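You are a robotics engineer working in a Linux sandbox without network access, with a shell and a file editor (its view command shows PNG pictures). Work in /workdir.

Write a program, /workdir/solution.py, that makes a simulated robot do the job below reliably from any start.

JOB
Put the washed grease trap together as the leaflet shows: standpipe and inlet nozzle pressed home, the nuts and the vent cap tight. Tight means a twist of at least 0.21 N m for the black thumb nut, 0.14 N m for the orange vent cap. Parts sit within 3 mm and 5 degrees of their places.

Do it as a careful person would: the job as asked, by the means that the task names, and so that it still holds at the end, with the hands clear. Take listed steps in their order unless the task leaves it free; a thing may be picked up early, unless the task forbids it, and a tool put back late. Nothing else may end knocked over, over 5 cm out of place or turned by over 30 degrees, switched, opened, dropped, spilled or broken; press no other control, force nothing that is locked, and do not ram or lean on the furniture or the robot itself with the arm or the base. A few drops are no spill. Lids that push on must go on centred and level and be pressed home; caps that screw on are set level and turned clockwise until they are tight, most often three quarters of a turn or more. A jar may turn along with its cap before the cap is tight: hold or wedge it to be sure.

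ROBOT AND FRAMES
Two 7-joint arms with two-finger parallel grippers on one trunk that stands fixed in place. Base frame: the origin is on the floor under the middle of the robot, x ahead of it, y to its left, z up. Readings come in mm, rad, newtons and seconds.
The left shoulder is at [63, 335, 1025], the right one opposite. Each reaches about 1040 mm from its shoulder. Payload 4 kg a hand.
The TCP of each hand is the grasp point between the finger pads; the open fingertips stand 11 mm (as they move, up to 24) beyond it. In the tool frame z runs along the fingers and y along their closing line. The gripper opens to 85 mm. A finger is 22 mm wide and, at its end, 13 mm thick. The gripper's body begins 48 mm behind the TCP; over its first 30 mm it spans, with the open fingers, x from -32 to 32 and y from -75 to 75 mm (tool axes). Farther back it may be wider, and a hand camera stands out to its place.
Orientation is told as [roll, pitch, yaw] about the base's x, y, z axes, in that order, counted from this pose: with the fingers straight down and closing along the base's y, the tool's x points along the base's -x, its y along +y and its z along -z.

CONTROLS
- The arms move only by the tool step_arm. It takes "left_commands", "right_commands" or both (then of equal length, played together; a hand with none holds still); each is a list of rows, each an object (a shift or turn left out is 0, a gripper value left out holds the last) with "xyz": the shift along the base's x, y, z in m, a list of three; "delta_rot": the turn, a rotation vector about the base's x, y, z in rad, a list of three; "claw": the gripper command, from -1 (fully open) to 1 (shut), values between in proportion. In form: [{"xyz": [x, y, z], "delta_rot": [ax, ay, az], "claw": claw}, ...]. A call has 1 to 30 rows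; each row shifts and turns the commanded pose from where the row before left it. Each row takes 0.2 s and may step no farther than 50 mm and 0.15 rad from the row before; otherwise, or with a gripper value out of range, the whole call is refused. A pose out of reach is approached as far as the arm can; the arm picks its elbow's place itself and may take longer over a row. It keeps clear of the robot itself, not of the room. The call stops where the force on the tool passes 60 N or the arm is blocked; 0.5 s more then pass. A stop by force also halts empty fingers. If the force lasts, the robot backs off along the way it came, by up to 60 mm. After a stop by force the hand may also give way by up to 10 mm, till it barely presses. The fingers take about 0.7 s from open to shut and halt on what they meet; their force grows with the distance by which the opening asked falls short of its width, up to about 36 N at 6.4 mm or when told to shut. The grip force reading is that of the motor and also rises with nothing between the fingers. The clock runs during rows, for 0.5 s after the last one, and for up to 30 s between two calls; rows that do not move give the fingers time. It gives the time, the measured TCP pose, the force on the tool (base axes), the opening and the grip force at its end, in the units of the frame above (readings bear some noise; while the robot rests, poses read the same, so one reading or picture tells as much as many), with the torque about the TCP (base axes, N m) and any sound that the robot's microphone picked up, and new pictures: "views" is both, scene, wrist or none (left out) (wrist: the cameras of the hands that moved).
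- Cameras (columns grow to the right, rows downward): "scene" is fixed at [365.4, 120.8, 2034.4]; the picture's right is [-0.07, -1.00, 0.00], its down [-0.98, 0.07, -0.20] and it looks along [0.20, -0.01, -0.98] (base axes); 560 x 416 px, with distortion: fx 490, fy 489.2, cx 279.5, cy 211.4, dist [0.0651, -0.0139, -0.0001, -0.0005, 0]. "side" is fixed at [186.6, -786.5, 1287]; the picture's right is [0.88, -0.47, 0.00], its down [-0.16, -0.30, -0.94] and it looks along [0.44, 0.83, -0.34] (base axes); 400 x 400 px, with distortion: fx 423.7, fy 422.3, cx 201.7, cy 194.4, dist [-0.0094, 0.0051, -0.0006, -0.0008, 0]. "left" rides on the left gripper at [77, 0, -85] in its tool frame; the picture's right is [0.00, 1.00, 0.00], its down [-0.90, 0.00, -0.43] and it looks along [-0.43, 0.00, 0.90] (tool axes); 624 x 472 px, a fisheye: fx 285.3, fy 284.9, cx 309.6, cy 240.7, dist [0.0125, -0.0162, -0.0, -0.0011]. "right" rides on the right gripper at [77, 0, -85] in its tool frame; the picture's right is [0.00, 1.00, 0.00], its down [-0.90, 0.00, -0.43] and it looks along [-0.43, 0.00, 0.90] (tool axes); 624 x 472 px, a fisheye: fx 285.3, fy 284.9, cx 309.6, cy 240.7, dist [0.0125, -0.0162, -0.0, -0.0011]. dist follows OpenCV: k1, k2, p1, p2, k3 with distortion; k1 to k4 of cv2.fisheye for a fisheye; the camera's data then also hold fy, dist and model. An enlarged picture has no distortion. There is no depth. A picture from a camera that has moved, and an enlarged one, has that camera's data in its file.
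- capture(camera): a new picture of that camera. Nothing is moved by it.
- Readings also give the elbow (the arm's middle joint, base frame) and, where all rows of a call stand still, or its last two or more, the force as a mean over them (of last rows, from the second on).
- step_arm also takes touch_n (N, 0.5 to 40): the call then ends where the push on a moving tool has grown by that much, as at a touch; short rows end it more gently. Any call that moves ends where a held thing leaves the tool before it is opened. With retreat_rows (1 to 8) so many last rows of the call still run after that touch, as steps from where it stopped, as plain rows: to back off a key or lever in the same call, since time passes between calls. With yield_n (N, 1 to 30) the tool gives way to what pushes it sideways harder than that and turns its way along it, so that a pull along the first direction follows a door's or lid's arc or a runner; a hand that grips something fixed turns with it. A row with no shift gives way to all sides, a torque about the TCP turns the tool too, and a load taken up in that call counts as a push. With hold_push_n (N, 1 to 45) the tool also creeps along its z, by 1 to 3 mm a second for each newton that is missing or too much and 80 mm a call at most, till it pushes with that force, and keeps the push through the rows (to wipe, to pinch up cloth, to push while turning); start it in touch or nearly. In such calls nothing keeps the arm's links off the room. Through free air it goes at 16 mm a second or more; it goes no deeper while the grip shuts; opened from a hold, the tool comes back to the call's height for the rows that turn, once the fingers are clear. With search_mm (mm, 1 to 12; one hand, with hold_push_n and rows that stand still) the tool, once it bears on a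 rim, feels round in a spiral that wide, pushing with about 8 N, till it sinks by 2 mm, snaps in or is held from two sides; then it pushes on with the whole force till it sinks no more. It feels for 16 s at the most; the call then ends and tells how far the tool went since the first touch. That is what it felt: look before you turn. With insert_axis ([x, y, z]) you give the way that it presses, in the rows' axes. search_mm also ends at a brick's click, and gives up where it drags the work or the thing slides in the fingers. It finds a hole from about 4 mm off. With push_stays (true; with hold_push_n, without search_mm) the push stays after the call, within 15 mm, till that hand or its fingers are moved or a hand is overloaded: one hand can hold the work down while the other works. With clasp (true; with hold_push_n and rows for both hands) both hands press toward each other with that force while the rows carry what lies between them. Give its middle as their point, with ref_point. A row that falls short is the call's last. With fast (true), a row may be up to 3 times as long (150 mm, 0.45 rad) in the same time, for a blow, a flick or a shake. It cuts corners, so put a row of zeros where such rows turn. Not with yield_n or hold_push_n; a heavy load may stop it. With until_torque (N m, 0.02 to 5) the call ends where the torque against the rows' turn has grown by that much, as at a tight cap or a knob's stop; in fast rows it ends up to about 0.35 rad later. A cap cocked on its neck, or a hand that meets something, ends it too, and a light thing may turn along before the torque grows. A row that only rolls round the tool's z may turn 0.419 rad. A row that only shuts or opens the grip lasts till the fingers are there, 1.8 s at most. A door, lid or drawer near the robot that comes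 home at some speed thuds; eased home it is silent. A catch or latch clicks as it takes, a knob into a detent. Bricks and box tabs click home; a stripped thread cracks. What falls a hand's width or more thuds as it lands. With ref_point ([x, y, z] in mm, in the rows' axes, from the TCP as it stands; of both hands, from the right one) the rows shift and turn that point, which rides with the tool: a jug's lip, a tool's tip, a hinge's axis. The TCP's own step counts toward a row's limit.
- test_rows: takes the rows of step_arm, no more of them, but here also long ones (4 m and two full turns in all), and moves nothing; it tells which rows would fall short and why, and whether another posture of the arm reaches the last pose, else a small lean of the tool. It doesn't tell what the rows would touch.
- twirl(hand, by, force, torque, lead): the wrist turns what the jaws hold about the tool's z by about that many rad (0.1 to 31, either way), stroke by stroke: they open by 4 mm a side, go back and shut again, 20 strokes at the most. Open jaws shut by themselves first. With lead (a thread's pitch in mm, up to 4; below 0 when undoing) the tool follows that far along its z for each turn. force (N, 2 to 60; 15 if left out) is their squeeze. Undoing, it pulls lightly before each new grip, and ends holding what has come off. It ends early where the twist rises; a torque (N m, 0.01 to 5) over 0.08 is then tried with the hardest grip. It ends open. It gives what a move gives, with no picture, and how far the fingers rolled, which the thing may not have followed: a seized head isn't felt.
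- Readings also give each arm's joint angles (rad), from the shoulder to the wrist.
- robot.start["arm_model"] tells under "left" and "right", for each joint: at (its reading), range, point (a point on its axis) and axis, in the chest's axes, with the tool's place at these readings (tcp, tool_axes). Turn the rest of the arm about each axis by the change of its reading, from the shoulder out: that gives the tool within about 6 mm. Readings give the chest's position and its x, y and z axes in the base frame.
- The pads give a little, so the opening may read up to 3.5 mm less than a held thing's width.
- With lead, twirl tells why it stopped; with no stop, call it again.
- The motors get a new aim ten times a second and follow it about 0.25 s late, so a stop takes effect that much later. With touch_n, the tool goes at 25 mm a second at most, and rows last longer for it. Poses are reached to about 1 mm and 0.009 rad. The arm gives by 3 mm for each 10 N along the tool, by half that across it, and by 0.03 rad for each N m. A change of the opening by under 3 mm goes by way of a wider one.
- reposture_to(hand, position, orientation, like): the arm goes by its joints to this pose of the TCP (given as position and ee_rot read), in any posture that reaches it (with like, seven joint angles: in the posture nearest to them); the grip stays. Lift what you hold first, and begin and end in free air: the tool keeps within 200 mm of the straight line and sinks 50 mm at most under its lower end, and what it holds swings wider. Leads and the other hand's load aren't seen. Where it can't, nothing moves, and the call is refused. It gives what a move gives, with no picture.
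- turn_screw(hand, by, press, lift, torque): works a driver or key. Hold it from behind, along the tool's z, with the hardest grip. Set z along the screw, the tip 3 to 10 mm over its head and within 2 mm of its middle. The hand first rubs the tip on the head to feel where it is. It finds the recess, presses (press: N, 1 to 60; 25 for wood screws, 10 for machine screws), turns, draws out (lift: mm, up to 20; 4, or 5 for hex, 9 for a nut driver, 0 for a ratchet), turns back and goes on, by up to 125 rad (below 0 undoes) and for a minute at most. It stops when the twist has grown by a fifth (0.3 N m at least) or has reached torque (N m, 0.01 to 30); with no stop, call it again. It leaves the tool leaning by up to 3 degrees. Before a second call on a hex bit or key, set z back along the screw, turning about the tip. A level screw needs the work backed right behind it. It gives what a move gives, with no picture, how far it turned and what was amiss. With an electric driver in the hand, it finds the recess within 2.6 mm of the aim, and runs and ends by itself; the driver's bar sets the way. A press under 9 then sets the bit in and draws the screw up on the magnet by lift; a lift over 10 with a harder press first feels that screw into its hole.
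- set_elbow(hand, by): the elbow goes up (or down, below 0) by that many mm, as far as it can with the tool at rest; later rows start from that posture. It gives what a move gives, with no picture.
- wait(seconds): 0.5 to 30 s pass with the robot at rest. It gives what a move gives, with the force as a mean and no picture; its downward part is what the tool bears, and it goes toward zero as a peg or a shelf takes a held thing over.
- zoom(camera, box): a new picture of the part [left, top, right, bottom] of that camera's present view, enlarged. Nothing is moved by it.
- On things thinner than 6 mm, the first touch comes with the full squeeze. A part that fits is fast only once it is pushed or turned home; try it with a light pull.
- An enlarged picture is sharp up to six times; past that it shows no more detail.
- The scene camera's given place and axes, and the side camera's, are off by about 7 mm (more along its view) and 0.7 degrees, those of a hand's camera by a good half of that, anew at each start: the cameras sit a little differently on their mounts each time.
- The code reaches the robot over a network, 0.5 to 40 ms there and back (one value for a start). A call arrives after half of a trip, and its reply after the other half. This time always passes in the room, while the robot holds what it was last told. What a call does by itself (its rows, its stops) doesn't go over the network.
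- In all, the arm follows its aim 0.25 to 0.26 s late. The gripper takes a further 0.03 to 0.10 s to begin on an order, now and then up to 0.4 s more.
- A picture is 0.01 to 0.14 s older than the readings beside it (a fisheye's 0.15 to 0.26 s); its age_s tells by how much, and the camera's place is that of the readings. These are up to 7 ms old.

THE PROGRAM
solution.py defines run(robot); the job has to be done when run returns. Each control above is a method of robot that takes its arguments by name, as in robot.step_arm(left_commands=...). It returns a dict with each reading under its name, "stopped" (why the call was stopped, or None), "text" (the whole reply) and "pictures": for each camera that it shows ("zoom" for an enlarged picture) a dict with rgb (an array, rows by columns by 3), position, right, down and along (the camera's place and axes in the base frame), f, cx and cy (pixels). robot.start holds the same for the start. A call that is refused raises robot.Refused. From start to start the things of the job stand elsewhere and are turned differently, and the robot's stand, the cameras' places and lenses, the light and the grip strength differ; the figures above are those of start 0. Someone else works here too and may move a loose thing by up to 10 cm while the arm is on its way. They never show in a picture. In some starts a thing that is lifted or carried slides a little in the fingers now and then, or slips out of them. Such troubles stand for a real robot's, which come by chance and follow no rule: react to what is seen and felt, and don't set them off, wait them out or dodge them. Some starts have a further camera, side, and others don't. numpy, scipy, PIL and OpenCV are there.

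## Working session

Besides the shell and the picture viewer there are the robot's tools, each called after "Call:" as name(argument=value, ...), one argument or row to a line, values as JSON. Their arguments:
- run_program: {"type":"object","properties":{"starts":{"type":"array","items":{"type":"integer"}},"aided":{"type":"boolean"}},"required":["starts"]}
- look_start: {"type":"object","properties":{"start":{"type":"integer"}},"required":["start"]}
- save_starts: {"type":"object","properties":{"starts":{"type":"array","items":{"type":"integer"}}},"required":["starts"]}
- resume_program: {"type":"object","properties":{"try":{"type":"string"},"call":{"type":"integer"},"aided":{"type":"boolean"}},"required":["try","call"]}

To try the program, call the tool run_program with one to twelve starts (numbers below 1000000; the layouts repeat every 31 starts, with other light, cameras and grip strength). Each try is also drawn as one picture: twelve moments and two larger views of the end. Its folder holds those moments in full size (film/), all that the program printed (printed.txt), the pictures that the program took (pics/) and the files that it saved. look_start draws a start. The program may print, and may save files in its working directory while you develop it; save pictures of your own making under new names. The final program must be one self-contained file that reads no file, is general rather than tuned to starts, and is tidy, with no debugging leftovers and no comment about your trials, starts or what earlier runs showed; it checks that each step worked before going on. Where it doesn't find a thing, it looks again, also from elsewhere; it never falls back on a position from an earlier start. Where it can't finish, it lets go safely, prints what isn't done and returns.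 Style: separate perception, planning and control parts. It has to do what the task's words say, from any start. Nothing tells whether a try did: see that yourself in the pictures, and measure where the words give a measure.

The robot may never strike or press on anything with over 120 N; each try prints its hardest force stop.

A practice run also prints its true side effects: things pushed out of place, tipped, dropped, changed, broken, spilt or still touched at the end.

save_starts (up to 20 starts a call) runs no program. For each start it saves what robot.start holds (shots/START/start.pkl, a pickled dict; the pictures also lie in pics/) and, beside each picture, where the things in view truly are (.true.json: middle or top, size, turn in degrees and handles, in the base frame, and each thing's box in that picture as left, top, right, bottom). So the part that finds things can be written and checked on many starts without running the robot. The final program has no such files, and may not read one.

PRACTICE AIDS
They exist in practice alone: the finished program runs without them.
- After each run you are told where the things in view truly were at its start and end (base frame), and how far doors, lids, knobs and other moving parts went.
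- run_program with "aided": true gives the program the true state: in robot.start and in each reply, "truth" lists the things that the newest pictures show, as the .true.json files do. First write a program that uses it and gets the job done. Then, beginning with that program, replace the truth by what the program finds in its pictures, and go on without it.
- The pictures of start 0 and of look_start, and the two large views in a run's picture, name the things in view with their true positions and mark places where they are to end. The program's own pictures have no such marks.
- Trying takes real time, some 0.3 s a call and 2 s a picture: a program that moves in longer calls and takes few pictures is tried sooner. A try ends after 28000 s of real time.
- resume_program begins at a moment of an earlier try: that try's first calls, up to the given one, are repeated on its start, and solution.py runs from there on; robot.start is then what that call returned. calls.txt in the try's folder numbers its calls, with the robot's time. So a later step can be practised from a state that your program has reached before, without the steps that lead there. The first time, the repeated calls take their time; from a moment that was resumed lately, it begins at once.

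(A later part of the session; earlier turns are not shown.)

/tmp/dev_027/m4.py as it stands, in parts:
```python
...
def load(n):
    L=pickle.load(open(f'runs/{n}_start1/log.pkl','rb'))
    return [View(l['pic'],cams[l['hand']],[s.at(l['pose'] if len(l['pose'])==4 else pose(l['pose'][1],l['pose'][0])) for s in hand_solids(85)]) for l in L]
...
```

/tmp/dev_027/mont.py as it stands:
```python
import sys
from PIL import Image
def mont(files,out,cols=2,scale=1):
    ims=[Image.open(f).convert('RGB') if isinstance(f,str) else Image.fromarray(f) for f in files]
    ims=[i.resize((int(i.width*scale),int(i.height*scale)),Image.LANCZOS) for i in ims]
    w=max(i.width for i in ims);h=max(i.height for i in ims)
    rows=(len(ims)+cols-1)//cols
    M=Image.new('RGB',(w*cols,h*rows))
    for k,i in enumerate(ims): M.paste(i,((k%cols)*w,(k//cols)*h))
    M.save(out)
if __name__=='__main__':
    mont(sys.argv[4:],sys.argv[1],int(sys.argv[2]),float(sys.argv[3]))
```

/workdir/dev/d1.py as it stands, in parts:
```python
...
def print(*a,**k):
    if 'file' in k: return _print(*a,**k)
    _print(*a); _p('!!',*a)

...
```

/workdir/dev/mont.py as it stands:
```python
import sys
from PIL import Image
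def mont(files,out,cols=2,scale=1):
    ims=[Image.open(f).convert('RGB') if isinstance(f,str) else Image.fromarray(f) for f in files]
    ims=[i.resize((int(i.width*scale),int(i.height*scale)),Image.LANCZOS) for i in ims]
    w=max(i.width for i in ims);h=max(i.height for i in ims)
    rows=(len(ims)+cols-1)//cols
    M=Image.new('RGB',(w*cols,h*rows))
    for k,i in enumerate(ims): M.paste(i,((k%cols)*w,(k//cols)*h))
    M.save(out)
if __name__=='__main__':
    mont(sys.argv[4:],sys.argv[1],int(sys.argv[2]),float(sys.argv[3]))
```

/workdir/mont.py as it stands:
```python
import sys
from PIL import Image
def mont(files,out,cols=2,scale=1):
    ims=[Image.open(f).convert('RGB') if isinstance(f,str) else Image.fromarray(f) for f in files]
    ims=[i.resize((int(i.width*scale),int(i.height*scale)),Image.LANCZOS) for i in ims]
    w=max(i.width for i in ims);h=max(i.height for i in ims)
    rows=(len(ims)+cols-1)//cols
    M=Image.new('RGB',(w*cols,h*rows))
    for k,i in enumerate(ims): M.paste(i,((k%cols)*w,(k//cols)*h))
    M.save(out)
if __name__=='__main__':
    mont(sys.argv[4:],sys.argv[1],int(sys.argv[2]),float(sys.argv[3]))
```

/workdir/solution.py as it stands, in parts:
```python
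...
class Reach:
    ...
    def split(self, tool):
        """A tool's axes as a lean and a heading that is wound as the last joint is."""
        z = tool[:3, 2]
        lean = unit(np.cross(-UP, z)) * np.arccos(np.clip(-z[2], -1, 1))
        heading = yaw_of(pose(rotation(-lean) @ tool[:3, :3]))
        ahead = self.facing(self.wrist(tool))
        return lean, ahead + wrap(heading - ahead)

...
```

View /workdir/runs/036_start3111/film.png

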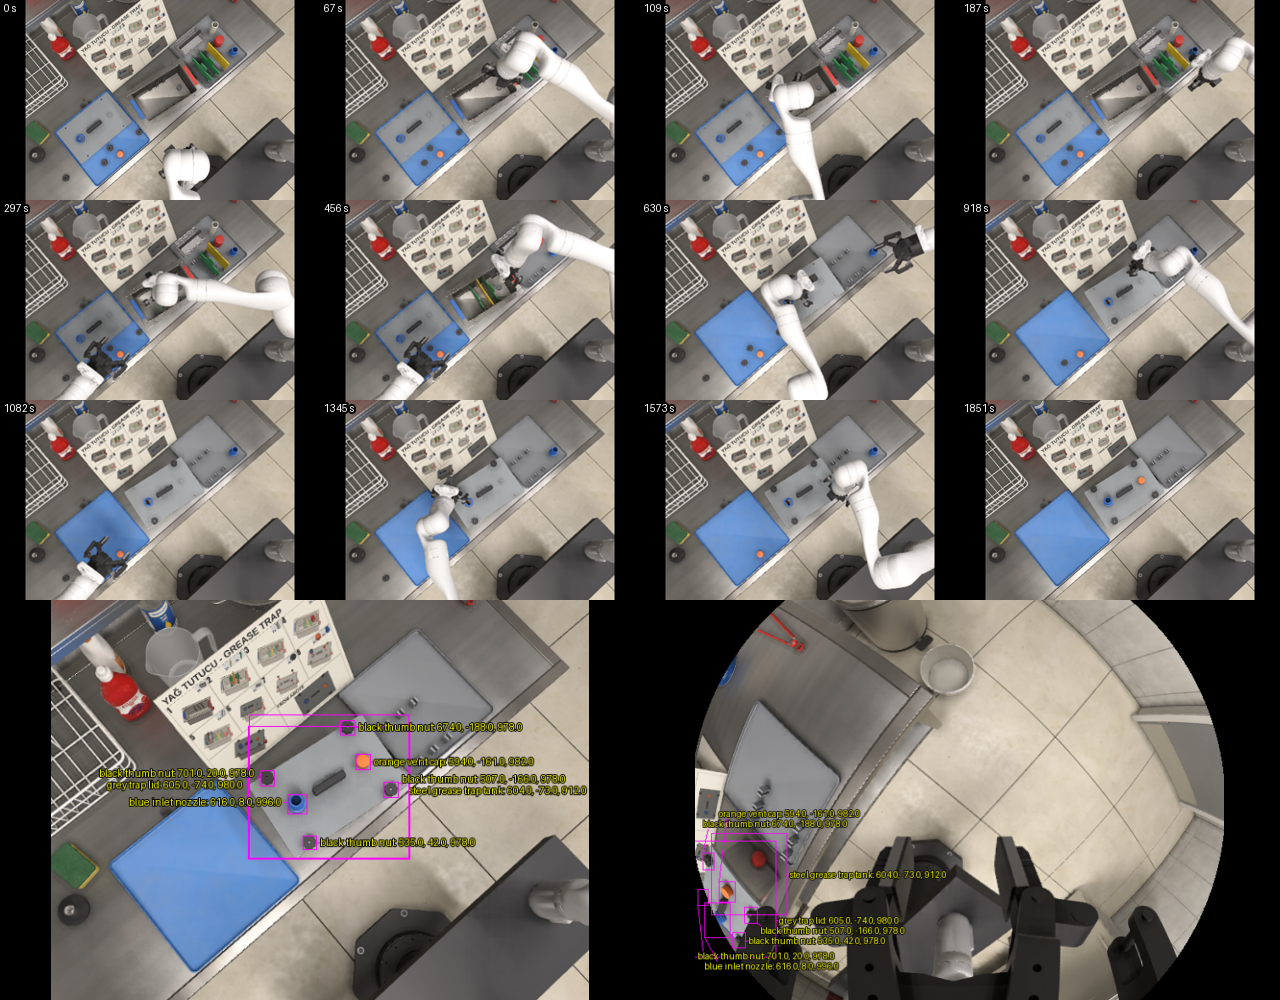

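Call:
run_program(
  starts=[7273,8118,9350,10444,12021],
)

```text
start 7273: the program ran to its end; ended at 1767 s after 1003 calls; force stops 0; side effects: none; picture: runs/037_start7273/film.png
truly, at the start (base frame, mm): steel grease trap tank middle [579.0, 16.0, 912.0], turned -94.0 degrees; green baffle middle [582.0, -193.0, 901.0], turned -90.0 degrees; yellow baffle middle [582.0, -283.0, 901.0], turned -90.0 degrees; green baffle middle [582.0, -238.0, 901.0], turned -90.0 degrees; red siphon bell middle [567.0, -359.0, 870.0], turned -41.0 degrees; steel strainer basket middle [732.0, -250.0, 875.0], turned 0.0 degrees; grey trap lid middle [710.0, 365.0, 859.0], turned -90.0 degrees; white standpipe middle [715.0, -398.0, 888.0], turned -33.0 degrees; black thumb nut middle [572.0, 248.0, 852.0], turned 99.0 degrees; black thumb nut middle [558.0, 300.0, 852.0], turned -10.0 degrees; black thumb nut middle [472.0, 262.0, 848.0], turned -104.0 degrees; black thumb nut middle [505.0, 556.0, 848.0], turned 97.0 degrees; blue inlet nozzle middle [613.0, -472.0, 867.0], turned -85.0 degrees; orange vent cap middle [584.0, 478.0, 853.0], turned -18.0 degrees; grey draining tray middle [642.0, -295.0, 857.0], turned -90.0 degrees
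truly, at the end (base frame, mm): steel grease trap tank middle [579.0, 16.0, 912.0], turned -94.0 degrees; green baffle middle [582.0, 49.0, 904.0], turned -94.0 degrees; yellow baffle middle [579.0, 13.0, 904.0], turned -94.0 degrees; green baffle middle [576.0, -25.0, 904.0], turned -94.0 degrees; red siphon bell middle [574.0, -73.0, 916.0], turned 45.0 degrees; steel strainer basket middle [584.0, 100.0, 926.0], turned -93.0 degrees; grey trap lid middle [579.0, 15.0, 980.0], turned -93.0 degrees; white standpipe middle [573.0, -72.0, 891.0], turned 53.0 degrees; black thumb nut middle [656.0, -94.0, 978.0], turned 32.0 degrees; black thumb nut middle [670.0, 115.0, 978.0], turned -68.0 degrees; black thumb nut middle [502.0, 126.0, 978.0], turned -160.0 degrees; black thumb nut middle [488.0, -83.0, 978.0], turned -66.0 degrees; blue inlet nozzle middle [584.0, 98.0, 996.0], turned -28.0 degrees; orange vent cap middle [574.0, -73.0, 982.0], turned -96.0 degrees

start 8118: the program ran to its end; ended at 1788 s after 1025 calls; force stops 0; side effects: none; picture: runs/037_start8118/film.png
truly, at the start (base frame, mm): steel grease trap tank middle [576.0, 127.0, 912.0], turned -90.0 degrees; green baffle middle [582.0, -93.0, 901.0], turned -90.0 degrees; yellow baffle middle [582.0, -183.0, 901.0], turned -90.0 degrees; green baffle middle [582.0, -138.0, 901.0], turned -90.0 degrees; red siphon bell middle [657.0, -296.0, 870.0], turned 51.0 degrees; steel strainer basket middle [732.0, -150.0, 875.0], turned 0.0 degrees; grey trap lid middle [710.0, 465.0, 859.0], turned -90.0 degrees; white standpipe middle [730.0, -255.0, 888.0], turned -67.0 degrees; black thumb nut middle [577.0, 352.0, 852.0], turned 94.0 degrees; black thumb nut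 middle [507.0, 559.0, 852.0], turned 110.0 degrees; black thumb nut middle [508.0, 479.0, 852.0], turned -110.0 degrees; black thumb nut middle [511.0, 652.0, 848.0], turned 76.0 degrees; blue inlet nozzle middle [483.0, -311.0, 867.0], turned -83.0 degrees; orange vent cap middle [561.0, 524.0, 853.0], turned -28.0 degrees
truly, at the end (base frame, mm): steel grease trap tank middle [576.0, 127.0, 912.0], turned -90.0 degrees; green baffle middle [576.0, 161.0, 904.0], turned -90.0 degrees; yellow baffle middle [576.0, 122.0, 904.0], turned -90.0 degrees; green baffle middle [577.0, 85.0, 904.0], turned -90.0 degrees; steel strainer basket middle [576.0, 210.0, 926.0], turned -90.0 degrees; grey trap lid middle [576.0, 127.0, 980.0], turned -90.0 degrees; white standpipe middle [577.0, 39.0, 891.0], turned -21.0 degrees; black thumb nut middle [492.0, 231.0, 978.0], turned -12.0 degrees; black thumb nut middle [660.0, 232.0, 978.0], turned 63.0 degrees; black thumb nut middle [661.0, 22.0, 978.0], turned -164.0 degrees; black thumb nut middle [493.0, 21.0, 978.0], turned -76.0 degrees; blue inlet nozzle middle [576.0, 210.0, 996.0], turned -38.0 degrees; orange vent cap middle [577.0, 39.0, 982.0], turned -73.0 degrees

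start 9350: the program ran to its end; ended at 1777 s after 1023 calls; force stops 0; side effects: none; picture: runs/037_start9350/film.png
truly, at the start (base frame, mm): steel grease trap tank middle [579.0, 16.0, 912.0], turned -94.0 degrees; green baffle middle [582.0, -193.0, 901.0], turned -90.0 degrees; yellow baffle middle [582.0, -283.0, 901.0], turned -90.0 degrees; green baffle middle [582.0, -238.0, 901.0], turned -90.0 degrees; red siphon bell middle [567.0, -359.0, 870.0], turned -41.0 degrees; steel strainer basket middle [732.0, -250.0, 875.0], turned 0.0 degrees; grey trap lid middle [710.0, 365.0, 859.0], turned -90.0 degrees; white standpipe middle [715.0, -398.0, 888.0], turned -33.0 degrees; black thumb nut middle [572.0, 248.0, 852.0], turned 99.0 degrees; black thumb nut middle [558.0, 300.0, 852.0], turned -10.0 degrees; black thumb nut middle [472.0, 262.0, 848.0], turned -104.0 degrees; black thumb nut middle [505.0, 556.0, 848.0], turned 97.0 degrees; blue inlet nozzle middle [613.0, -472.0, 867.0], turned -85.0 degrees; orange vent cap middle [584.0, 478.0, 853.0], turned -18.0 degrees
truly, at the end (base frame, mm): steel grease trap tank middle [580.0, 16.0, 912.0], turned -94.0 degrees; green baffle middle [583.0, 51.0, 904.0], turned -94.0 degrees; yellow baffle middle [581.0, 12.0, 904.0], turned -94.0 degrees; green baffle middle [577.0, -25.0, 904.0], turned -94.0 degrees; steel strainer basket middle [585.0, 99.0, 926.0], turned -94.0 degrees; grey trap lid middle [580.0, 16.0, 980.0], turned -94.0 degrees; black thumb nut middle [656.0, -94.0, 978.0], turned 96.0 degrees; black thumb nut middle [671.0, 115.0, 978.0], turned -67.0 degrees; black thumb nut middle [503.0, 126.0, 978.0], turned -162.0 degrees; black thumb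 nut middle [489.0, -83.0, 978.0], turned -68.0 degrees; blue inlet nozzle middle [586.0, 99.0, 996.0], turned -26.0 degrees; orange vent cap middle [575.0, -72.0, 982.0], turned -109.0 degrees
the thumb nut does not come free; looking again

start 10444: the program ran to its end; ended at 2190 s after 1199 calls; force stops 0; side effects: none; picture: runs/037_start10444/film.png
truly, at the start (base frame, mm): steel grease trap tank middle [610.0, -86.0, 912.0], turned -92.0 degrees; green baffle middle [582.0, -293.0, 901.0], turned -90.0 degrees; yellow baffle middle [582.0, -383.0, 901.0], turned -90.0 degrees; green baffle middle [582.0, -338.0, 901.0], turned -90.0 degrees; red siphon bell middle [698.0, -619.0, 866.0], turned -67.0 degrees; steel strainer basket middle [732.0, -350.0, 875.0], turned 0.0 degrees; grey trap lid middle [710.0, 265.0, 859.0], turned -90.0 degrees; white standpipe middle [791.0, -565.0, 884.0], turned 16.0 degrees; black thumb nut middle [533.0, 135.0, 852.0], turned -104.0 degrees; black thumb nut middle [583.0, 206.0, 852.0], turned 159.0 degrees; black thumb nut middle [535.0, 453.0, 848.0], turned -93.0 degrees; black thumb nut middle [518.0, 282.0, 852.0], turned 135.0 degrees; blue inlet nozzle middle [522.0, -545.0, 867.0], turned -149.0 degrees; orange vent cap middle [571.0, 514.0, 849.0], turned -136.0 degrees; blue draining tray middle [652.0, 265.0, 846.0], turned -90.0 degrees
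truly, at the end (base frame, mm): steel grease trap tank middle [609.0, -85.0, 912.0], turned -91.0 degrees; green baffle middle [610.0, -51.0, 904.0], turned -91.0 degrees; yellow baffle middle [609.0, -88.0, 904.0], turned -91.0 degrees; green baffle middle [609.0, -127.0, 904.0], turned -91.0 degrees; red siphon bell middle [607.0, -172.0, 916.0], turned 52.0 degrees; steel strainer basket middle [610.0, -2.0, 926.0], turned 89.0 degrees; grey trap lid middle [609.0, -85.0, 980.0], turned -91.0 degrees; white standpipe middle [607.0, -173.0, 891.0], turned -50.0 degrees; black thumb nut middle [527.0, 22.0, 978.0], turned -123.0 degrees; black thumb nut middle [691.0, -192.0, 978.0], turned 84.0 degrees; black thumb nut middle [523.0, -188.0, 978.0], turned 83.0 degrees; black thumb nut middle [695.0, 18.0, 978.0], turned 65.0 degrees; blue inlet nozzle middle [610.0, -2.0, 996.0], turned -90.0 degrees; orange vent cap middle [608.0, -173.0, 982.0], turned -166.0 degrees
the standpipe is not between the fingers; looking again
the thumb nut or something beside it was touched too early; looking again
the thumb nut or something beside it was touched too early; looking again
the thumb nut or something beside it was touched too early; looking again
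the thumb nut or something beside it was touched too early; looking again

start 12021: the program ran to its end; ended at 1987 s after 1182 calls; force stops 0; side effects: none; picture: runs/037_start12021/film.png
truly, at the start (base frame, mm): steel grease trap tank middle [685.0, -65.0, 912.0], turned -87.0 degrees; green baffle middle [632.0, -293.0, 901.0], turned -90.0 degrees; yellow baffle middle [632.0, -383.0, 901.0], turned -90.0 degrees; green baffle middle [632.0, -338.0, 901.0], turned -90.0 degrees; red siphon bell middle [700.0, -565.0, 866.0], turned 121.0 degrees; steel strainer basket middle [782.0, -350.0, 875.0], turned 0.0 degrees; grey trap lid middle [760.0, 265.0, 859.0], turned -90.0 degrees; white standpipe middle [807.0, -479.0, 888.0], turned 82.0 degrees; black thumb nut middle [558.0, 224.0, 852.0], turned 44.0 degrees; black thumb nut middle [627.0, 235.0, 852.0], turned -77.0 degrees; black thumb nut middle [599.0, 508.0, 848.0], turned 72.0 degrees; black thumb nut middle [632.0, 298.0, 852.0], turned -143.0 degrees; blue inlet nozzle middle [600.0, -508.0, 871.0], turned 60.0 degrees; orange vent cap middle [619.0, 370.0, 853.0], turned -173.0 degrees
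truly, at the end (base frame, mm): steel grease trap tank middle [684.0, -65.0, 912.0], turned -87.0 degrees; green baffle middle [682.0, -31.0, 904.0], turned -87.0 degrees; yellow baffle middle [684.0, -68.0, 904.0], turned -87.0 degrees; green baffle middle [686.0, -107.0, 904.0], turned -87.0 degrees; red siphon bell middle [690.0, -153.0, 916.0], turned -131.0 degrees; steel strainer basket middle [682.0, 19.0, 926.0], turned 93.0 degrees; grey trap lid middle [684.0, -65.0, 980.0], turned -87.0 degrees; white standpipe middle [689.0, -152.0, 891.0], turned -170.0 degrees; black thumb nut middle [594.0, 36.0, 978.0], turned -21.0 degrees; black thumb nut middle [774.0, -165.0, 978.0], turned -139.0 degrees; black thumb nut middle [606.0, -174.0, 978.0], turned -67.0 degrees; black thumb nut middle [762.0, 45.0, 978.0], turned 125.0 degrees; blue inlet nozzle middle [680.0, 18.0, 996.0], turned 107.0 degrees; orange vent cap middle [690.0, -152.0, 982.0], turned 84.0 degrees
```

```bash
cd /workdir; for d in runs/037_*; do echo "== $d"; cat $d/printed.txt; ls $d; done; cmp solution.py runs/037_start7273/solution.py && echo same
```

```text
== runs/037_start10444
the standpipe is not between the fingers; looking again
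the thumb nut or something beside it was touched too early; looking again
the thumb nut or something beside it was touched too early; looking again
the thumb nut or something beside it was touched too early; looking again
the thumb nut or something beside it was touched too early; looking again
calls.txt
film
film.png
pics
printed.txt
solution.py
== runs/037_start12021
calls.txt
film
film.png
pics
printed.txt
solution.py
== runs/037_start7273
calls.txt
film
film.png
pics
printed.txt
solution.py
== runs/037_start8118
calls.txt
film
film.png
pics
printed.txt
solution.py
== runs/037_start9350
the thumb nut does not come free; looking again
calls.txt
film
film.png
pics
printed.txt
solution.py
same
```

View /workdir/runs/037_start9350/film.png

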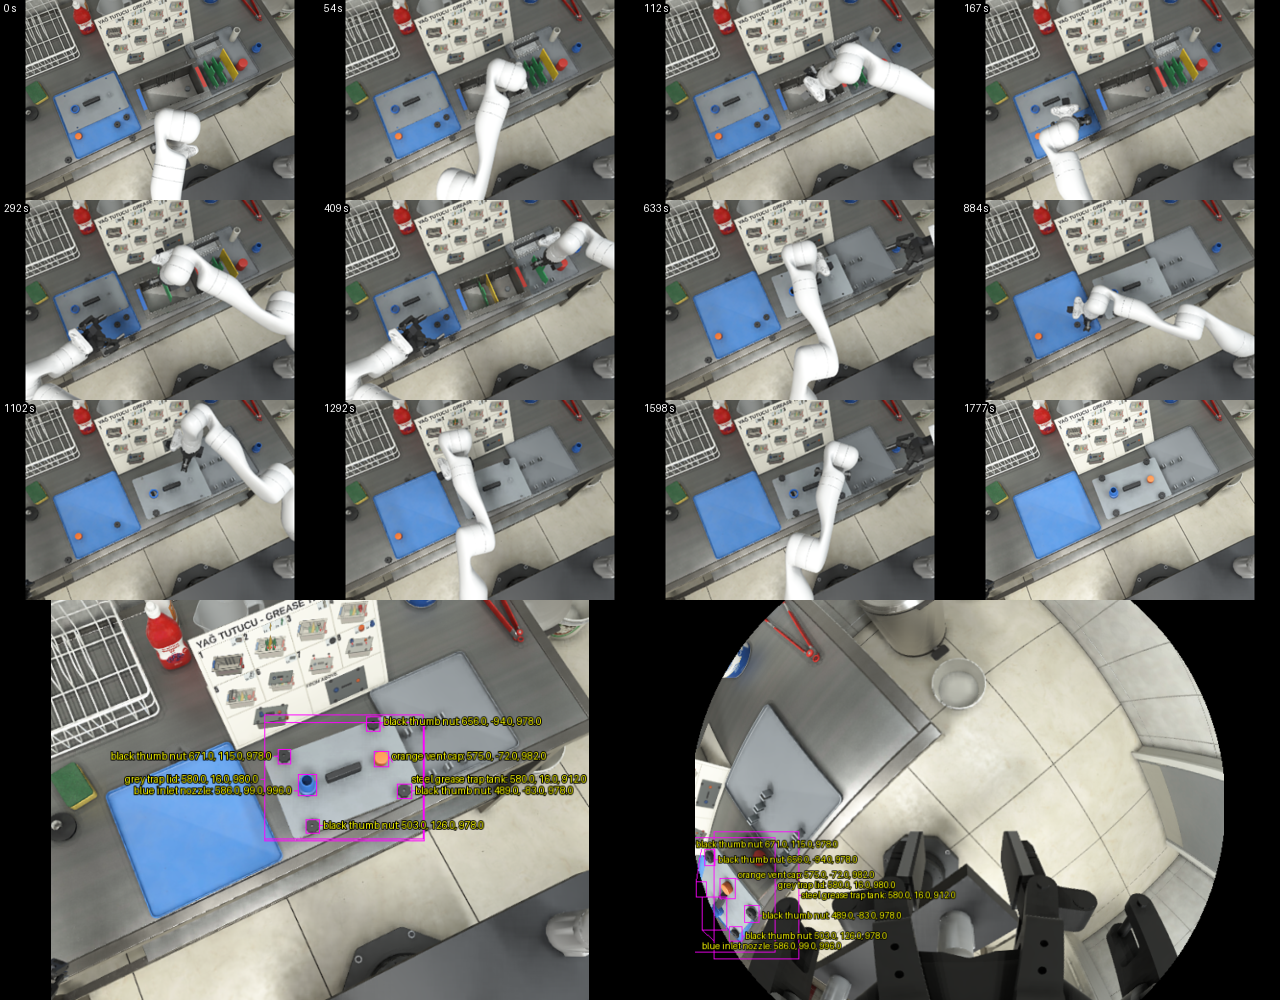

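View /workdir/runs/037_start10444/film.png

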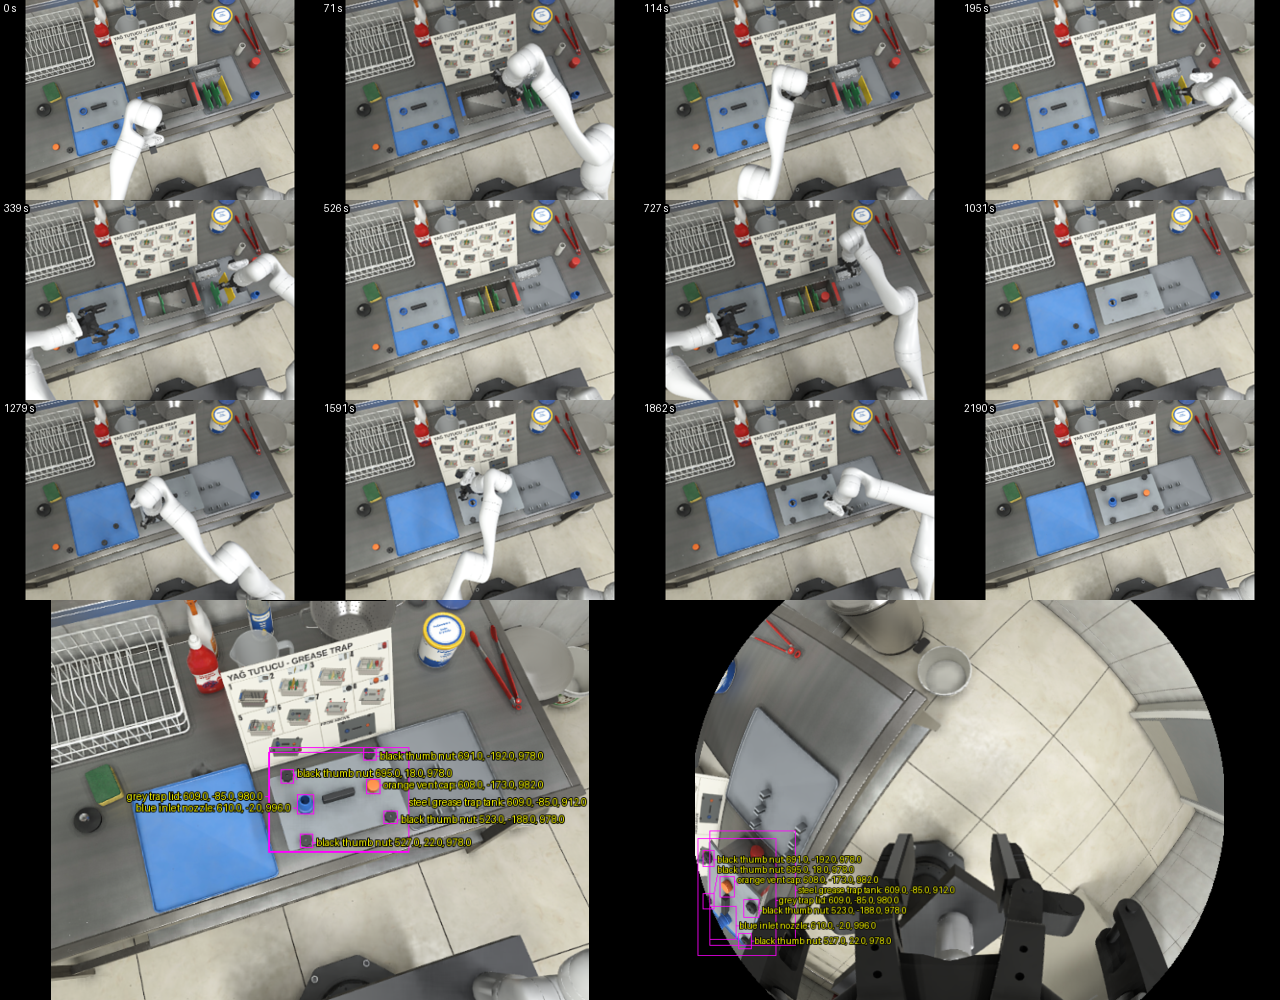

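```bash
cd /workdir; head -c 1500 runs/037_start10444/calls.txt; echo; echo ...; grep -n "touched too early" -B32 -A12 solution.py | sed -n 1,120p
```

```text
1 0.9 s step_arm
2 1.6 s step_arm
3 9.3 s reposture_to
4 10.3 s wait
5 10.3 s capture
6 17.4 s reposture_to
7 18.4 s wait
8 18.5 s capture
9 18.5 s capture
10 18.5 s capture
11 31.2 s step_arm
12 34.3 s step_arm
13 35.3 s wait
14 35.3 s capture
15 43.9 s step_arm
16 44.9 s wait
17 44.9 s zoom
18 47.5 s step_arm
19 48.5 s wait
20 48.5 s zoom
21 53.3 s step_arm
22 54.3 s wait
23 54.3 s zoom
24 59.7 s step_arm
25 60.7 s wait
26 60.8 s zoom
27 63.5 s step_arm
28 64.5 s wait
29 64.6 s zoom
30 71.3 s step_arm
31 73.0 s step_arm
32 74.0 s wait
33 74.1 s zoom
34 78.6 s step_arm
35 79.6 s wait
36 79.6 s zoom
37 80.4 s step_arm
38 85.4 s step_arm
39 86.4 s wait
40 86.5 s zoom
41 92.8 s step_arm
42 98.2 s step_arm
43 99.2 s wait
44 99.2 s zoom
45 101.8 s step_arm
46 102.8 s wait
47 102.8 s zoom
48 107.6 s step_arm
49 108.6 s wait
50 108.6 s zoom
51 114.0 s step_arm
52 115.0 s wait
53 115.0 s zoom
54 117.8 s step_arm
55 118.8 s wait
56 118.8 s zoom
57 125.4 s step_arm
58 127.4 s step_arm
59 128.4 s wait
60 128.4 s zoom
61 132.8 s step_arm
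62 133.8 s wait
63 133.8 s zoom
64 134.5 s step_arm
65 137.3 s step_arm
66 138.3 s wait
67 138.3 s zoom
68 142.7 s step_arm
69 148.2 s step_arm
70 149.2 s wait
71 149.3 s capture
72 151.4 s step_arm
73 152.4 s wait
74 152.4 s capture
75 155.6 s step_arm
76 156.7 s wait
77 156.7 s capture
78 157.4 s step_arm
79 161.2 s step_arm
80 162.2 s wait
81 162.2 s capture
82 164.4 s step_arm
83 165.4 s wait
84 165.4 s capture
85 168.6 s step_arm
86 169.6 s wait
87
...
1716-        top = apply(thing.frame, [0, 0, 90])
1717-        tools = [lookout(arm.reach, top, 240, 50 * DEG, swing * DEG)
1718-                 for swing in range(-60, 61, 15)]
1719-        tools = [tool for tool in tools if tool is not None]
1720-        return max(tools, default=None,
1721-                   key=lambda tool: abs((apply(tool, CAMERA_PLACE) - top) @ thing.frame[:3, 0]))
1722-
1723-    def approach_views(self, arm, thing, tool):
1724-        """Views of a part from over the pose that is to grip it, or else from where it shows."""
1725-        top = apply(thing.frame, UP * thing.kind.height)
1726-        over = raised(tool, max(self.headroom(arm, tool), 40))
1727-        if not in_sight(arm.reach.drawn_in(over), top):
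1728-            other = lookout(arm.reach, top, 280, 20 * DEG)
1729-            over = over if other is None else raised(other, max(self.headroom(arm, other), 0))
1730-        tools = [self.face_view(arm, thing), over] if thing.kind.sway else [over]
1731-        return [self.view_from(arm, tool, thing) for tool in tools if tool is not None]
1732-
1733-    def reach_round(self, arm, thing, tool_for, spare=0.0):
1734-        """Brings the open fingers round a part, looking on the way and once they are there.
1735-        If they come down on something, they may stay higher by up to spare."""
1736-        kind = thing.kind
1737-        views = self.approach_views(arm, thing, tool_for())
1738-        found = self.locate(views, thing, standing(kind, 5, 1.5))
1739-        if not found.good(0.5):
1740-            self.world.bad_grips.append(tool_for())
1741-            raise Missing(thing, "is not where it was")
1742-        thing.frame = found.frame
1743-        self.travel(arm, raised(tool_for(), kind.grip.bite + 8))
1744-        touched = arm.move(tool_for(), 4, touch_n=5)
1745-        shy = max((arm.tool - tool_for())[2, 3], 0) + 3 if touched else 0
1746-        if shy > spare:
1747-            self.world.bad_grips.append(arm.tool)
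1748:            raise Missing(thing, "or something beside it was touched too early")
1749-        views.append(self.view(arm, thing))
1750-        found = self.locate(views, thing, standing(kind, 3, 3))
1751-        thing.frame = found.frame if found.good(0.5) else thing.frame
1752-        if not self.locate(views[1:], thing, standing(kind, 1, 1), reaches=(2,)).good(0.3, 0):
1753-            raise Missing(thing, "is not between the fingers")
1754-        arm.settle(raised(tool_for(), shy), 1.0)
1755-
1756-    def pick(self, arm, thing, grasp):
1757-        kind = thing.kind
1758-        arm.grip(kind.grip.wide)
1759-        spare = kind.grip.spare + 3 - grasp.shy
1760-        self.reach_round(arm, thing, lambda: grasp.tool(kind, thing.frame), spare)
```

```bash
cd /workdir; grep -n "def tighten" -A75 solution.py; ls runs/037_start9350/pics | wc -l; ls runs/037_start9350/pics | head; ls runs/037_start9350/film
```

```text
1920:    def tighten(self, arm, thing, step, stroke, tool_at):
1921-        """Turns a nut or cap till it is tight, and on till the twist is well beyond that or
1922-        the pads slip; tells whether it then holds the twist. As the pads ride over the knurls
1923-        the twist comes and goes, so a stroke may be made in stages, with a reading after each."""
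1924-        middle, axis = (stroke.first + stroke.last) / 2, thing.frame[:3, 3]
1925-
1926-        def resists(margin, stages=1):
1927-            twist = margin * step.thread.twist
1928-            self.swing(arm, tool_at, middle + 27 * DEG, 0.145)
1929-            arm.grip(0)
1930-            for heading in middle + np.linspace(27, -27, stages + 1)[1:] * DEG:
1931-                slack = max(0.0, -arm.twist_about(axis))
1932-                stopped = self.swing(arm, tool_at, heading, 0.035, until_torque=twist + slack)
1933-                held = "torque" in (stopped or "") or arm.twist_about(axis) > twist
1934-                if held or stopped:
1935-                    break
1936-            arm.grip(step.kind.grip.loose)
1937-            return held
1938-
1939-        if not any(resists(1.2, stages) for stages in [1] * 5 + [9] * 3):
1940-            return False
1941-        return (any([resists(2.5), resists(2.5)]) or resists(1.5)
1942-                or any(resists(1.2, 9) for _ in range(3)))
1943-
1944-    def screw(self, thing, step):
1945-        """Runs a nut or cap down its thread and tightens it."""
1946-        kind, height = thing.kind, self.goal(step)[2, 3]
1947-        stroke = plan_stroke(self.reaches, self.world, thing, level(*thing.frame[:2, 3], height))
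1948-        if stroke is None:
1949-            raise Failure(f"no hand can turn the {kind.name}")
1950-
1951-        def tool_at(heading):
1952-            return grasp_pose(kind, level(*thing.frame[:2, 3], height), heading, stroke.lean)
1953-
1954-        arm = self.use(stroke.hand)
1955-        arm.grip(kind.grip.loose)
1956-        self.reach_round(arm, thing, lambda: tool_at((stroke.first + stroke.last) / 2))
1957-        self.run_down(arm, step, stroke, tool_at)
1958-        tight = self.tighten(arm, thing, step, stroke, tool_at)
1959-        arm.move(arm.reach.drawn_in(raised(arm.aim, 25)), 8)
1960-        thing.frame = level(*thing.frame[:2, 3], height)
1961-        if not tight:
1962-            raise Failure(f"the {kind.name} does not get tight")
1963-        return arm
1964-
1965-    def check(self, arm, thing, step):
1966-        """Looks at a part that was put in; raises unless it is in its place."""
1967-        views = [self.view(arm, thing)]
1968-        self.travel(arm, arm.reach.drawn_in(raised(arm.aim, max(40, self.headroom(arm, arm.aim)))))
1969-        views += [self.view(arm, thing)] + self.watch(arm, thing)
1970-        found = self.locate(views, thing, standing(thing.kind, 3, 3))
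1971-        if not found.good(0.4):
1972-            raise Missing(thing, "is not seen in its place")
1973-        thing.frame = found.frame
1974-        if self.off(thing, step) > 2.5:
1975-            self.track_base(arm)
1976-        if self.off(thing, step) > 3:
1977-            raise Failure(f"the {thing.kind.name} is not quite in its place")
1978-        thing.frame = level(*thing.frame[:2, 3], self.goal(step)[2, 3], yaw_of(thing.frame))
1979-
1980-    def off(self, thing, step):
1981-        """How far a part is from its place; it cannot be below its seat, so that counts less."""
1982-        gap = (thing.frame - self.goal(step))[:3, 3]
1983-        return length([*gap[:2], max(gap[2], -gap[2] / 2)])
1984-
1985-    def do(self, step):
1986-        """Does one step of the leaflet, in a few attempts if need be."""
1987-        for attempts_left in range(4, -1, -1):
1988-            try:
1989-                thing = self.choose(step)
1990-                if not (step.thread and self.engaged(thing, step)):
1991-                    arm = self.bring(thing, step)
1992-                if step.thread:
1993-                    arm = self.screw(thing, step)
1994-                self.check(arm, thing, step)
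1995-                thing.fitted = True
384
000_left.json
000_left.png
000_right.json
000_right.png
000_scene.json
000_scene.png
000_side.json
000_side.png
006_left.json
006_left.png
00_0s.png
01_54s.png
02_112s.png
03_167s.png
04_292s.png
05_409s.png
06_633s.png
07_884s.png
08_1102s.png
09_1292s.png
10_1598s.png
11_1777s.png
```

```bash
cd /workdir; python3 - <<'E'
import glob,json,os
d='runs/037_start10444'
calls={int(l.split()[0]):l.split()[1:] for l in open(d+'/calls.txt')}
fs=sorted(glob.glob(d+'/pics/*.json'),key=lambda f:int(os.path.basename(f).split('_')[0]))
print(json.load(open(fs[10])))
for f in fs:
    k=int(os.path.basename(f).split('_')[0]); j=json.load(open(f))
    t=float(calls[k][0]) if k in calls else -1
    if t>430: print(os.path.basename(f)[:-5],t,[round(x) for x in j.get('position',[])])
E
sed -n 1756,1850p solution.py
```

```text
{'position': [576.5, -118.2, 1260.5], 'right': [0.7564, -0.6541, -0.0009], 'down': [-0.6452, -0.746, -0.1647], 'along': [0.107, 0.1252, -0.9864], 'f': 435.5, 'cx': 303.5, 'cy': 290.9, 'age_s': 0.166}
258_zoom 445.8 [639, -339, 1056]
271_zoom 453.9 [666, -127, 1214]
273_zoom 455.8 [539, 231, 1260]
275_right 458.8 [666, -127, 1214]
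277_zoom 468.7 [539, 231, 1260]
280_zoom 472.0 [666, -128, 1186]
282_zoom 473.1 [539, 231, 1260]
293_zoom 491.5 [669, -128, 1214]
296_zoom 499.7 [539, 231, 1260]
298_right 502.8 [669, -128, 1214]
300_zoom 503.8 [539, 231, 1260]
303_zoom 507.0 [666, -128, 1188]
305_zoom 511.0 [539, 231, 1260]
316_zoom 534.1 [666, -128, 1096]
319_zoom 538.4 [667, -128, 1135]
321_zoom 539.1 [539, 231, 1260]
325_zoom 546.1 [813, -569, 1128]
329_zoom 551.1 [832, -576, 1031]
336_right 563.5 [722, -543, 1132]
339_right 567.5 [763, -563, 1178]
342_right 569.2 [733, -581, 1216]
345_right 574.2 [786, -564, 1130]
351_left 581.4 [555, 316, 1102]
354_left 586.9 [599, 308, 1148]
357_left 590.1 [575, 283, 1186]
361_left 594.1 [555, 93, 1161]
364_left 615.2 [592, 68, 1208]
367_left 619.7 [559, 55, 1246]
373_right 624.6 [544, -221, 1161]
376_right 628.4 [589, -216, 1209]
379_right 634.4 [572, -247, 1245]
383_right 642.5 [538, -460, 1102]
386_right 645.0 [579, -476, 1148]
389_right 648.2 [550, -496, 1186]
394_right 653.5 [542, -687, 1101]
397_right 657.4 [574, -718, 1148]
400_right 659.8 [540, -726, 1185]
404_zoom 666.0 [814, -569, 1127]
409_zoom 675.0 [833, -578, 1030]
419_zoom 690.6 [606, -221, 1191]
423_zoom 693.1 [538, 233, 1259]
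425_right 694.1 [606, -221, 1191]
427_zoom 695.6 [538, 233, 1259]
430_zoom 697.7 [606, -215, 1062]
432_zoom 698.8 [538, 233, 1259]
439_zoom 708.9 [607, -215, 1064]
442_zoom 711.0 [607, -215, 1129]
444_zoom 713.1 [538, 233, 1259]
448_zoom 721.8 [750, -646, 1120]
452_zoom 726.6 [749, -646, 987]
462_zoom 740.9 [610, -115, 1149]
464_zoom 742.3 [538, 233, 1259]
466_right 743.3 [610, -115, 1149]
468_zoom 744.8 [538, 233, 1259]
471_zoom 746.9 [610, -115, 1090]
473_zoom 747.9 [538, 233, 1259]
480_zoom 761.1 [609, -115, 1067]
483_zoom 763.3 [609, -115, 1122]
485_zoom 764.4 [538, 233, 1259]
490_zoom 775.8 [712, -408, 1126]
495_zoom 780.8 [731, -408, 1016]
504_zoom 793.2 [670, -3, 1174]
506_zoom 800.9 [538, 233, 1259]
508_right 802.0 [670, -3, 1174]
510_zoom 803.4 [538, 233, 1259]
513_zoom 805.6 [675, -4, 1144]
515_zoom 806.6 [538, 233, 1259]
524_zoom 817.0 [670, -4, 1087]
527_zoom 819.2 [669, -3, 1127]
529_zoom 820.3 [538, 233, 1259]
535_zoom 854.2 [708, 227, 1133]
539_left 865.2 [707, 226, 987]
548_left 878.5 [611, -125, 1147]
552_zoom 882.3 [467, -381, 1260]
554_left 909.9 [611, -125, 1147]
556_zoom 917.0 [467, -381, 1260]
559_left 920.1 [610, -125, 1136]
561_zoom 927.8 [467, -381, 1260]
570_zoom 940.6 [610, -124, 1134]
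573_zoom 944.3 [609, -124, 1173]
575_zoom 945.4 [466, -381, 1260]
580_zoom 978.7 [533, 192, 1134]
589_left 997.1 [472, 162, 1129]
592_left 1001.2 [511, 138, 1176]
595_left 1005.0 [478, 123, 1214]
598_left 1031.0 [534, 137, 1128]
604_zoom 1042.6 [531, 192, 1134]
612_left 1059.4 [472, 162, 1128]
615_left 1063.5 [510, 138, 1174]
618_left 1067.3 [478, 123, 1212]
622_left 1099.9 [535, 135, 1130]
628_zoom 1105.8 [534, 192, 1134]
636_left 1116.4 [472, 158, 1132]
639_left 1118.8 [510, 138, 1178]
642_left 1126.2 [480, 121, 1215]
645_left 1128.5 [534, 135, 1130]
651_zoom 1135.8 [530, 196, 1134]
659_left 1151.1 [470, 160, 1132]
662_left 1152.9 [508, 137, 1178]
665_left 1160.3 [476, 121, 1215]
668_left 1165.9 [532, 134, 1129]
673_zoom 1179.6 [548, 103, 1144]
677_zoom 1189.1 [549, 103, 981]
686_zoom 1209.6 [563, 0, 1149]
688_left 1215.0 [563, 0, 1149]
692_zoom 1224.5 [466, -382, 1260]
695_zoom 1233.7 [562, 1, 1128]
706_zoom 1258.8 [589, 66, 1123]
710_zoom 1266.8 [588, 65, 1084]
769_zoom 1366.1 [587, 71, 1107]
773_zoom 1376.5 [587, 71, 1147]
777_zoom 1386.9 [540, 232, 1260]
782_zoom 1398.2 [605, 229, 1140]
786_zoom 1408.7 [616, 240, 974]
794_zoom 1429.5 [738, -181, 1146]
796_right 1434.8 [738, -182, 1146]
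800_zoom 1445.2 [540, 232, 1259]
803_zoom 1454.5 [738, -182, 1124]
815_zoom 1480.3 [766, -175, 1123]
819_zoom 1484.5 [766, -175, 1083]
876_zoom 1585.7 [752, -145, 1107]
879_zoom 1591.5 [739, -148, 1147]
883_zoom 1602.2 [540, 231, 1259]
889_zoom 1617.9 [568, 279, 1139]
893_zoom 1627.9 [566, 278, 974]
902_zoom 1652.2 [738, -9, 1144]
904_left 1657.2 [738, -9, 1144]
908_zoom 1667.4 [464, -379, 1260]
911_zoom 1673.3 [740, -10, 1120]
920_zoom 1698.8 [712, 9, 1151]
924_zoom 1708.7 [711, 10, 1111]
1006_zoom 1841.2 [711, 15, 1136]
1009_zoom 1846.5 [711, 15, 1177]
1013_zoom 1854.9 [466, -379, 1259]
1015_left 1859.1 [711, 15, 1177]
1017_zoom 1863.3 [466, -379, 1259]
1022_zoom 1875.2 [537, 501, 1139]
1026_zoom 1884.4 [535, 502, 972]
1035_zoom 1902.4 [557, -221, 1143]
1037_left 1906.6 [557, -221, 1143]
1039_zoom 1910.7 [465, -379, 1259]
1042_zoom 1919.9 [558, -222, 1122]
1052_zoom 1943.6 [593, -163, 1122]
1056_zoom 1946.8 [594, -164, 1082]
1114_zoom 2059.0 [599, -200, 1107]
1117_zoom 2065.3 [598, -200, 1147]
1121_zoom 2075.2 [538, 235, 1260]
1127_zoom 2089.2 [606, 505, 1145]
1131_zoom 2097.9 [607, 504, 978]
1140_zoom 2108.2 [635, -199, 1150]
1142_left 2110.5 [635, -199, 1150]
1146_zoom 2113.7 [465, -380, 1259]
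1149_zoom 2121.2 [634, -198, 1128]
1164_zoom 2147.0 [679, -152, 1125]
1168_zoom 2154.6 [679, -152, 1085]
    def pick(self, arm, thing, grasp):
        kind = thing.kind
        arm.grip(kind.grip.wide)
        spare = kind.grip.spare + 3 - grasp.shy
        self.reach_round(arm, thing, lambda: grasp.tool(kind, thing.frame), spare)
        arm.tare = arm.weigh()
        arm.grip(0)
        if not -2.4 < arm.opening - kind.grip.width < 1.5:
            self.world.bad_grips.append(arm.tool)
            arm.grip(kind.grip.wide)
            raise Missing(thing, "was not gripped as it should be")
        thing.frame = upright(thing.frame)
        tool = grasp.tool(kind, thing.frame, canted=False) if grasp.cant else arm.tool
        arm.load, arm.held, arm.origin = thing, inverse(tool) @ thing.frame, thing.frame
        arm.held[1, 3] -= apply(arm.held, [0, 0, kind.height - kind.grip.bite / 2])[1]

    def lift(self, arm):
        """Raises the load till it is free; leaves it if it sticks or takes something along."""
        thing, grip, start = arm.load, arm.load.kind.grip, arm.aim
        just_picked = length((thing.frame - arm.origin)[:3, 3]) < 5
        for height in np.arange(grip.rise, 0, -14)[::-1]:
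            stopped = arm.move(raised(start, height), 5, touch_n=12)
            self.check_load(arm, stopped)
            if stopped or just_picked and arm.weigh() - arm.tare > grip.pull:
                self.check_load(arm, arm.move(start, 5))
                self.world.bad_grips.append(arm.tool)
                self.let_go(arm)
                raise Missing(thing, "does not come free")

    def look_at_load(self, arm, from_side, doubt=2.0):
        """Updates how the part lies in the hand, if it has slid or turned by more than doubt."""
        thing, grip = arm.load, arm.load.kind.grip
        self.check_load(arm)
        views = [self.view(arm, thing)] + (self.watch(arm, thing) if from_side else [])
        pads = arm.tool @ level(z=fingertip(grip.width) - grip.bite / 2)
        expected, best = thing.frame, None
        for slide, pitch in SLIPS:
            thing.frame = pads @ nudge([0, 0, slide, 0, pitch * DEG, 0]) @ inverse(pads) @ expected
            found = self.locate(views, thing, [2.5, 0.5, 2.5, 0.004, 0.05, 0.008], pivot=pads)
            best = found if best is None or found.support > best.support + 0.05 else best
            if best.good(0.75, 0) or not best.count:
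                break
        slid = best.good(0.5) and apart(thing.kind, best.frame, expected) > doubt
        thing.frame = best.frame if slid else expected
        arm.held = inverse(arm.tool) @ thing.frame

    def hold_at(self, arm, frame):
        return frame @ inverse(arm.held)

    def lower(self, arm, goal, force):
        """Lowers the load till it bears; returns how far above the goal it then is."""
        depth = (arm.aim @ arm.held)[2, 3] - goal[2, 3] + 2 + force / 3
        self.check_load(arm, arm.move(raised(arm.aim, -depth), 2.5, touch_n=force))
        return arm.load.frame[2, 3] - goal[2, 3]

    def press(self, arm, step, seat):
        """Pushes the load down onto its seat; tells whether it got there."""
        self.link.heard = ""
        gap = self.lower(arm, seat, step.force)
        if gap > 3:
            arm.feel_for_hole(max(step.force, 6))
            gap = self.lower(arm, seat, step.force)
        return gap < 3 and (not step.snaps or self.is_fast(arm))

    def insert(self, arm, step, spin):
        """Carries the load to its place and puts it in; a nut or cap onto its thread's start."""
        rest = step.thread.travel if step.thread else 0
        from_side = step.thread is None

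        def seat(height=0.0):
            return raised(self.goal(step) @ level(yaw=spin), max(height, rest))

        if self.engaged(arm.load, step) and self.press(arm, step, seat()):
            return
        self.lift(arm)
        for doubt in (2.0, 0.0, 0.0, 0.0):
            for _ in range(2):
                height = max(self.world.ceiling(arm.load) - seat()[2, 3] + rest, step.entry + 6)
                self.travel(arm, self.hold_at(arm, seat(height)))
                self.look_at_load(arm, from_side, doubt)
                if self.track_base(arm):
                    break
            self.travel(arm, self.hold_at(arm, seat(step.entry + 6)))
            self.look_at_load(arm, from_side, doubt)
            arm.settle(self.hold_at(arm, seat(step.entry + 4)))
            if step.entry > 30 and self.lower(arm, seat(step.entry - 14), 2.5) > 0.5:
                continue
            if self.press(arm, step, seat()):
                return
        raise Failure(f"the {step.kind.name} does not go into its place")

    def is_fast(self, arm):
        """Whether the load has snapped in, or else stays in its seat under a light pull."""
        if "snap" in self.link.heard:
            return True
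```

```bash
cd /workdir; d=runs/037_start10444/pics; python3 dev/mont.py /tmp/m1.png 4 0.55 $d/325_zoom.png $d/329_zoom.png $d/404_zoom.png $d/409_zoom.png $d/580_zoom.png $d/598_left.png $d/604_zoom.png $d/622_left.png $d/651_zoom.png $d/668_left.png $d/673_zoom.png $d/677_zoom.png; python3 - <<'E'
from PIL import Image
print(Image.open('/tmp/m1.png').size)
E
```

```text
(1372, 1029)
```

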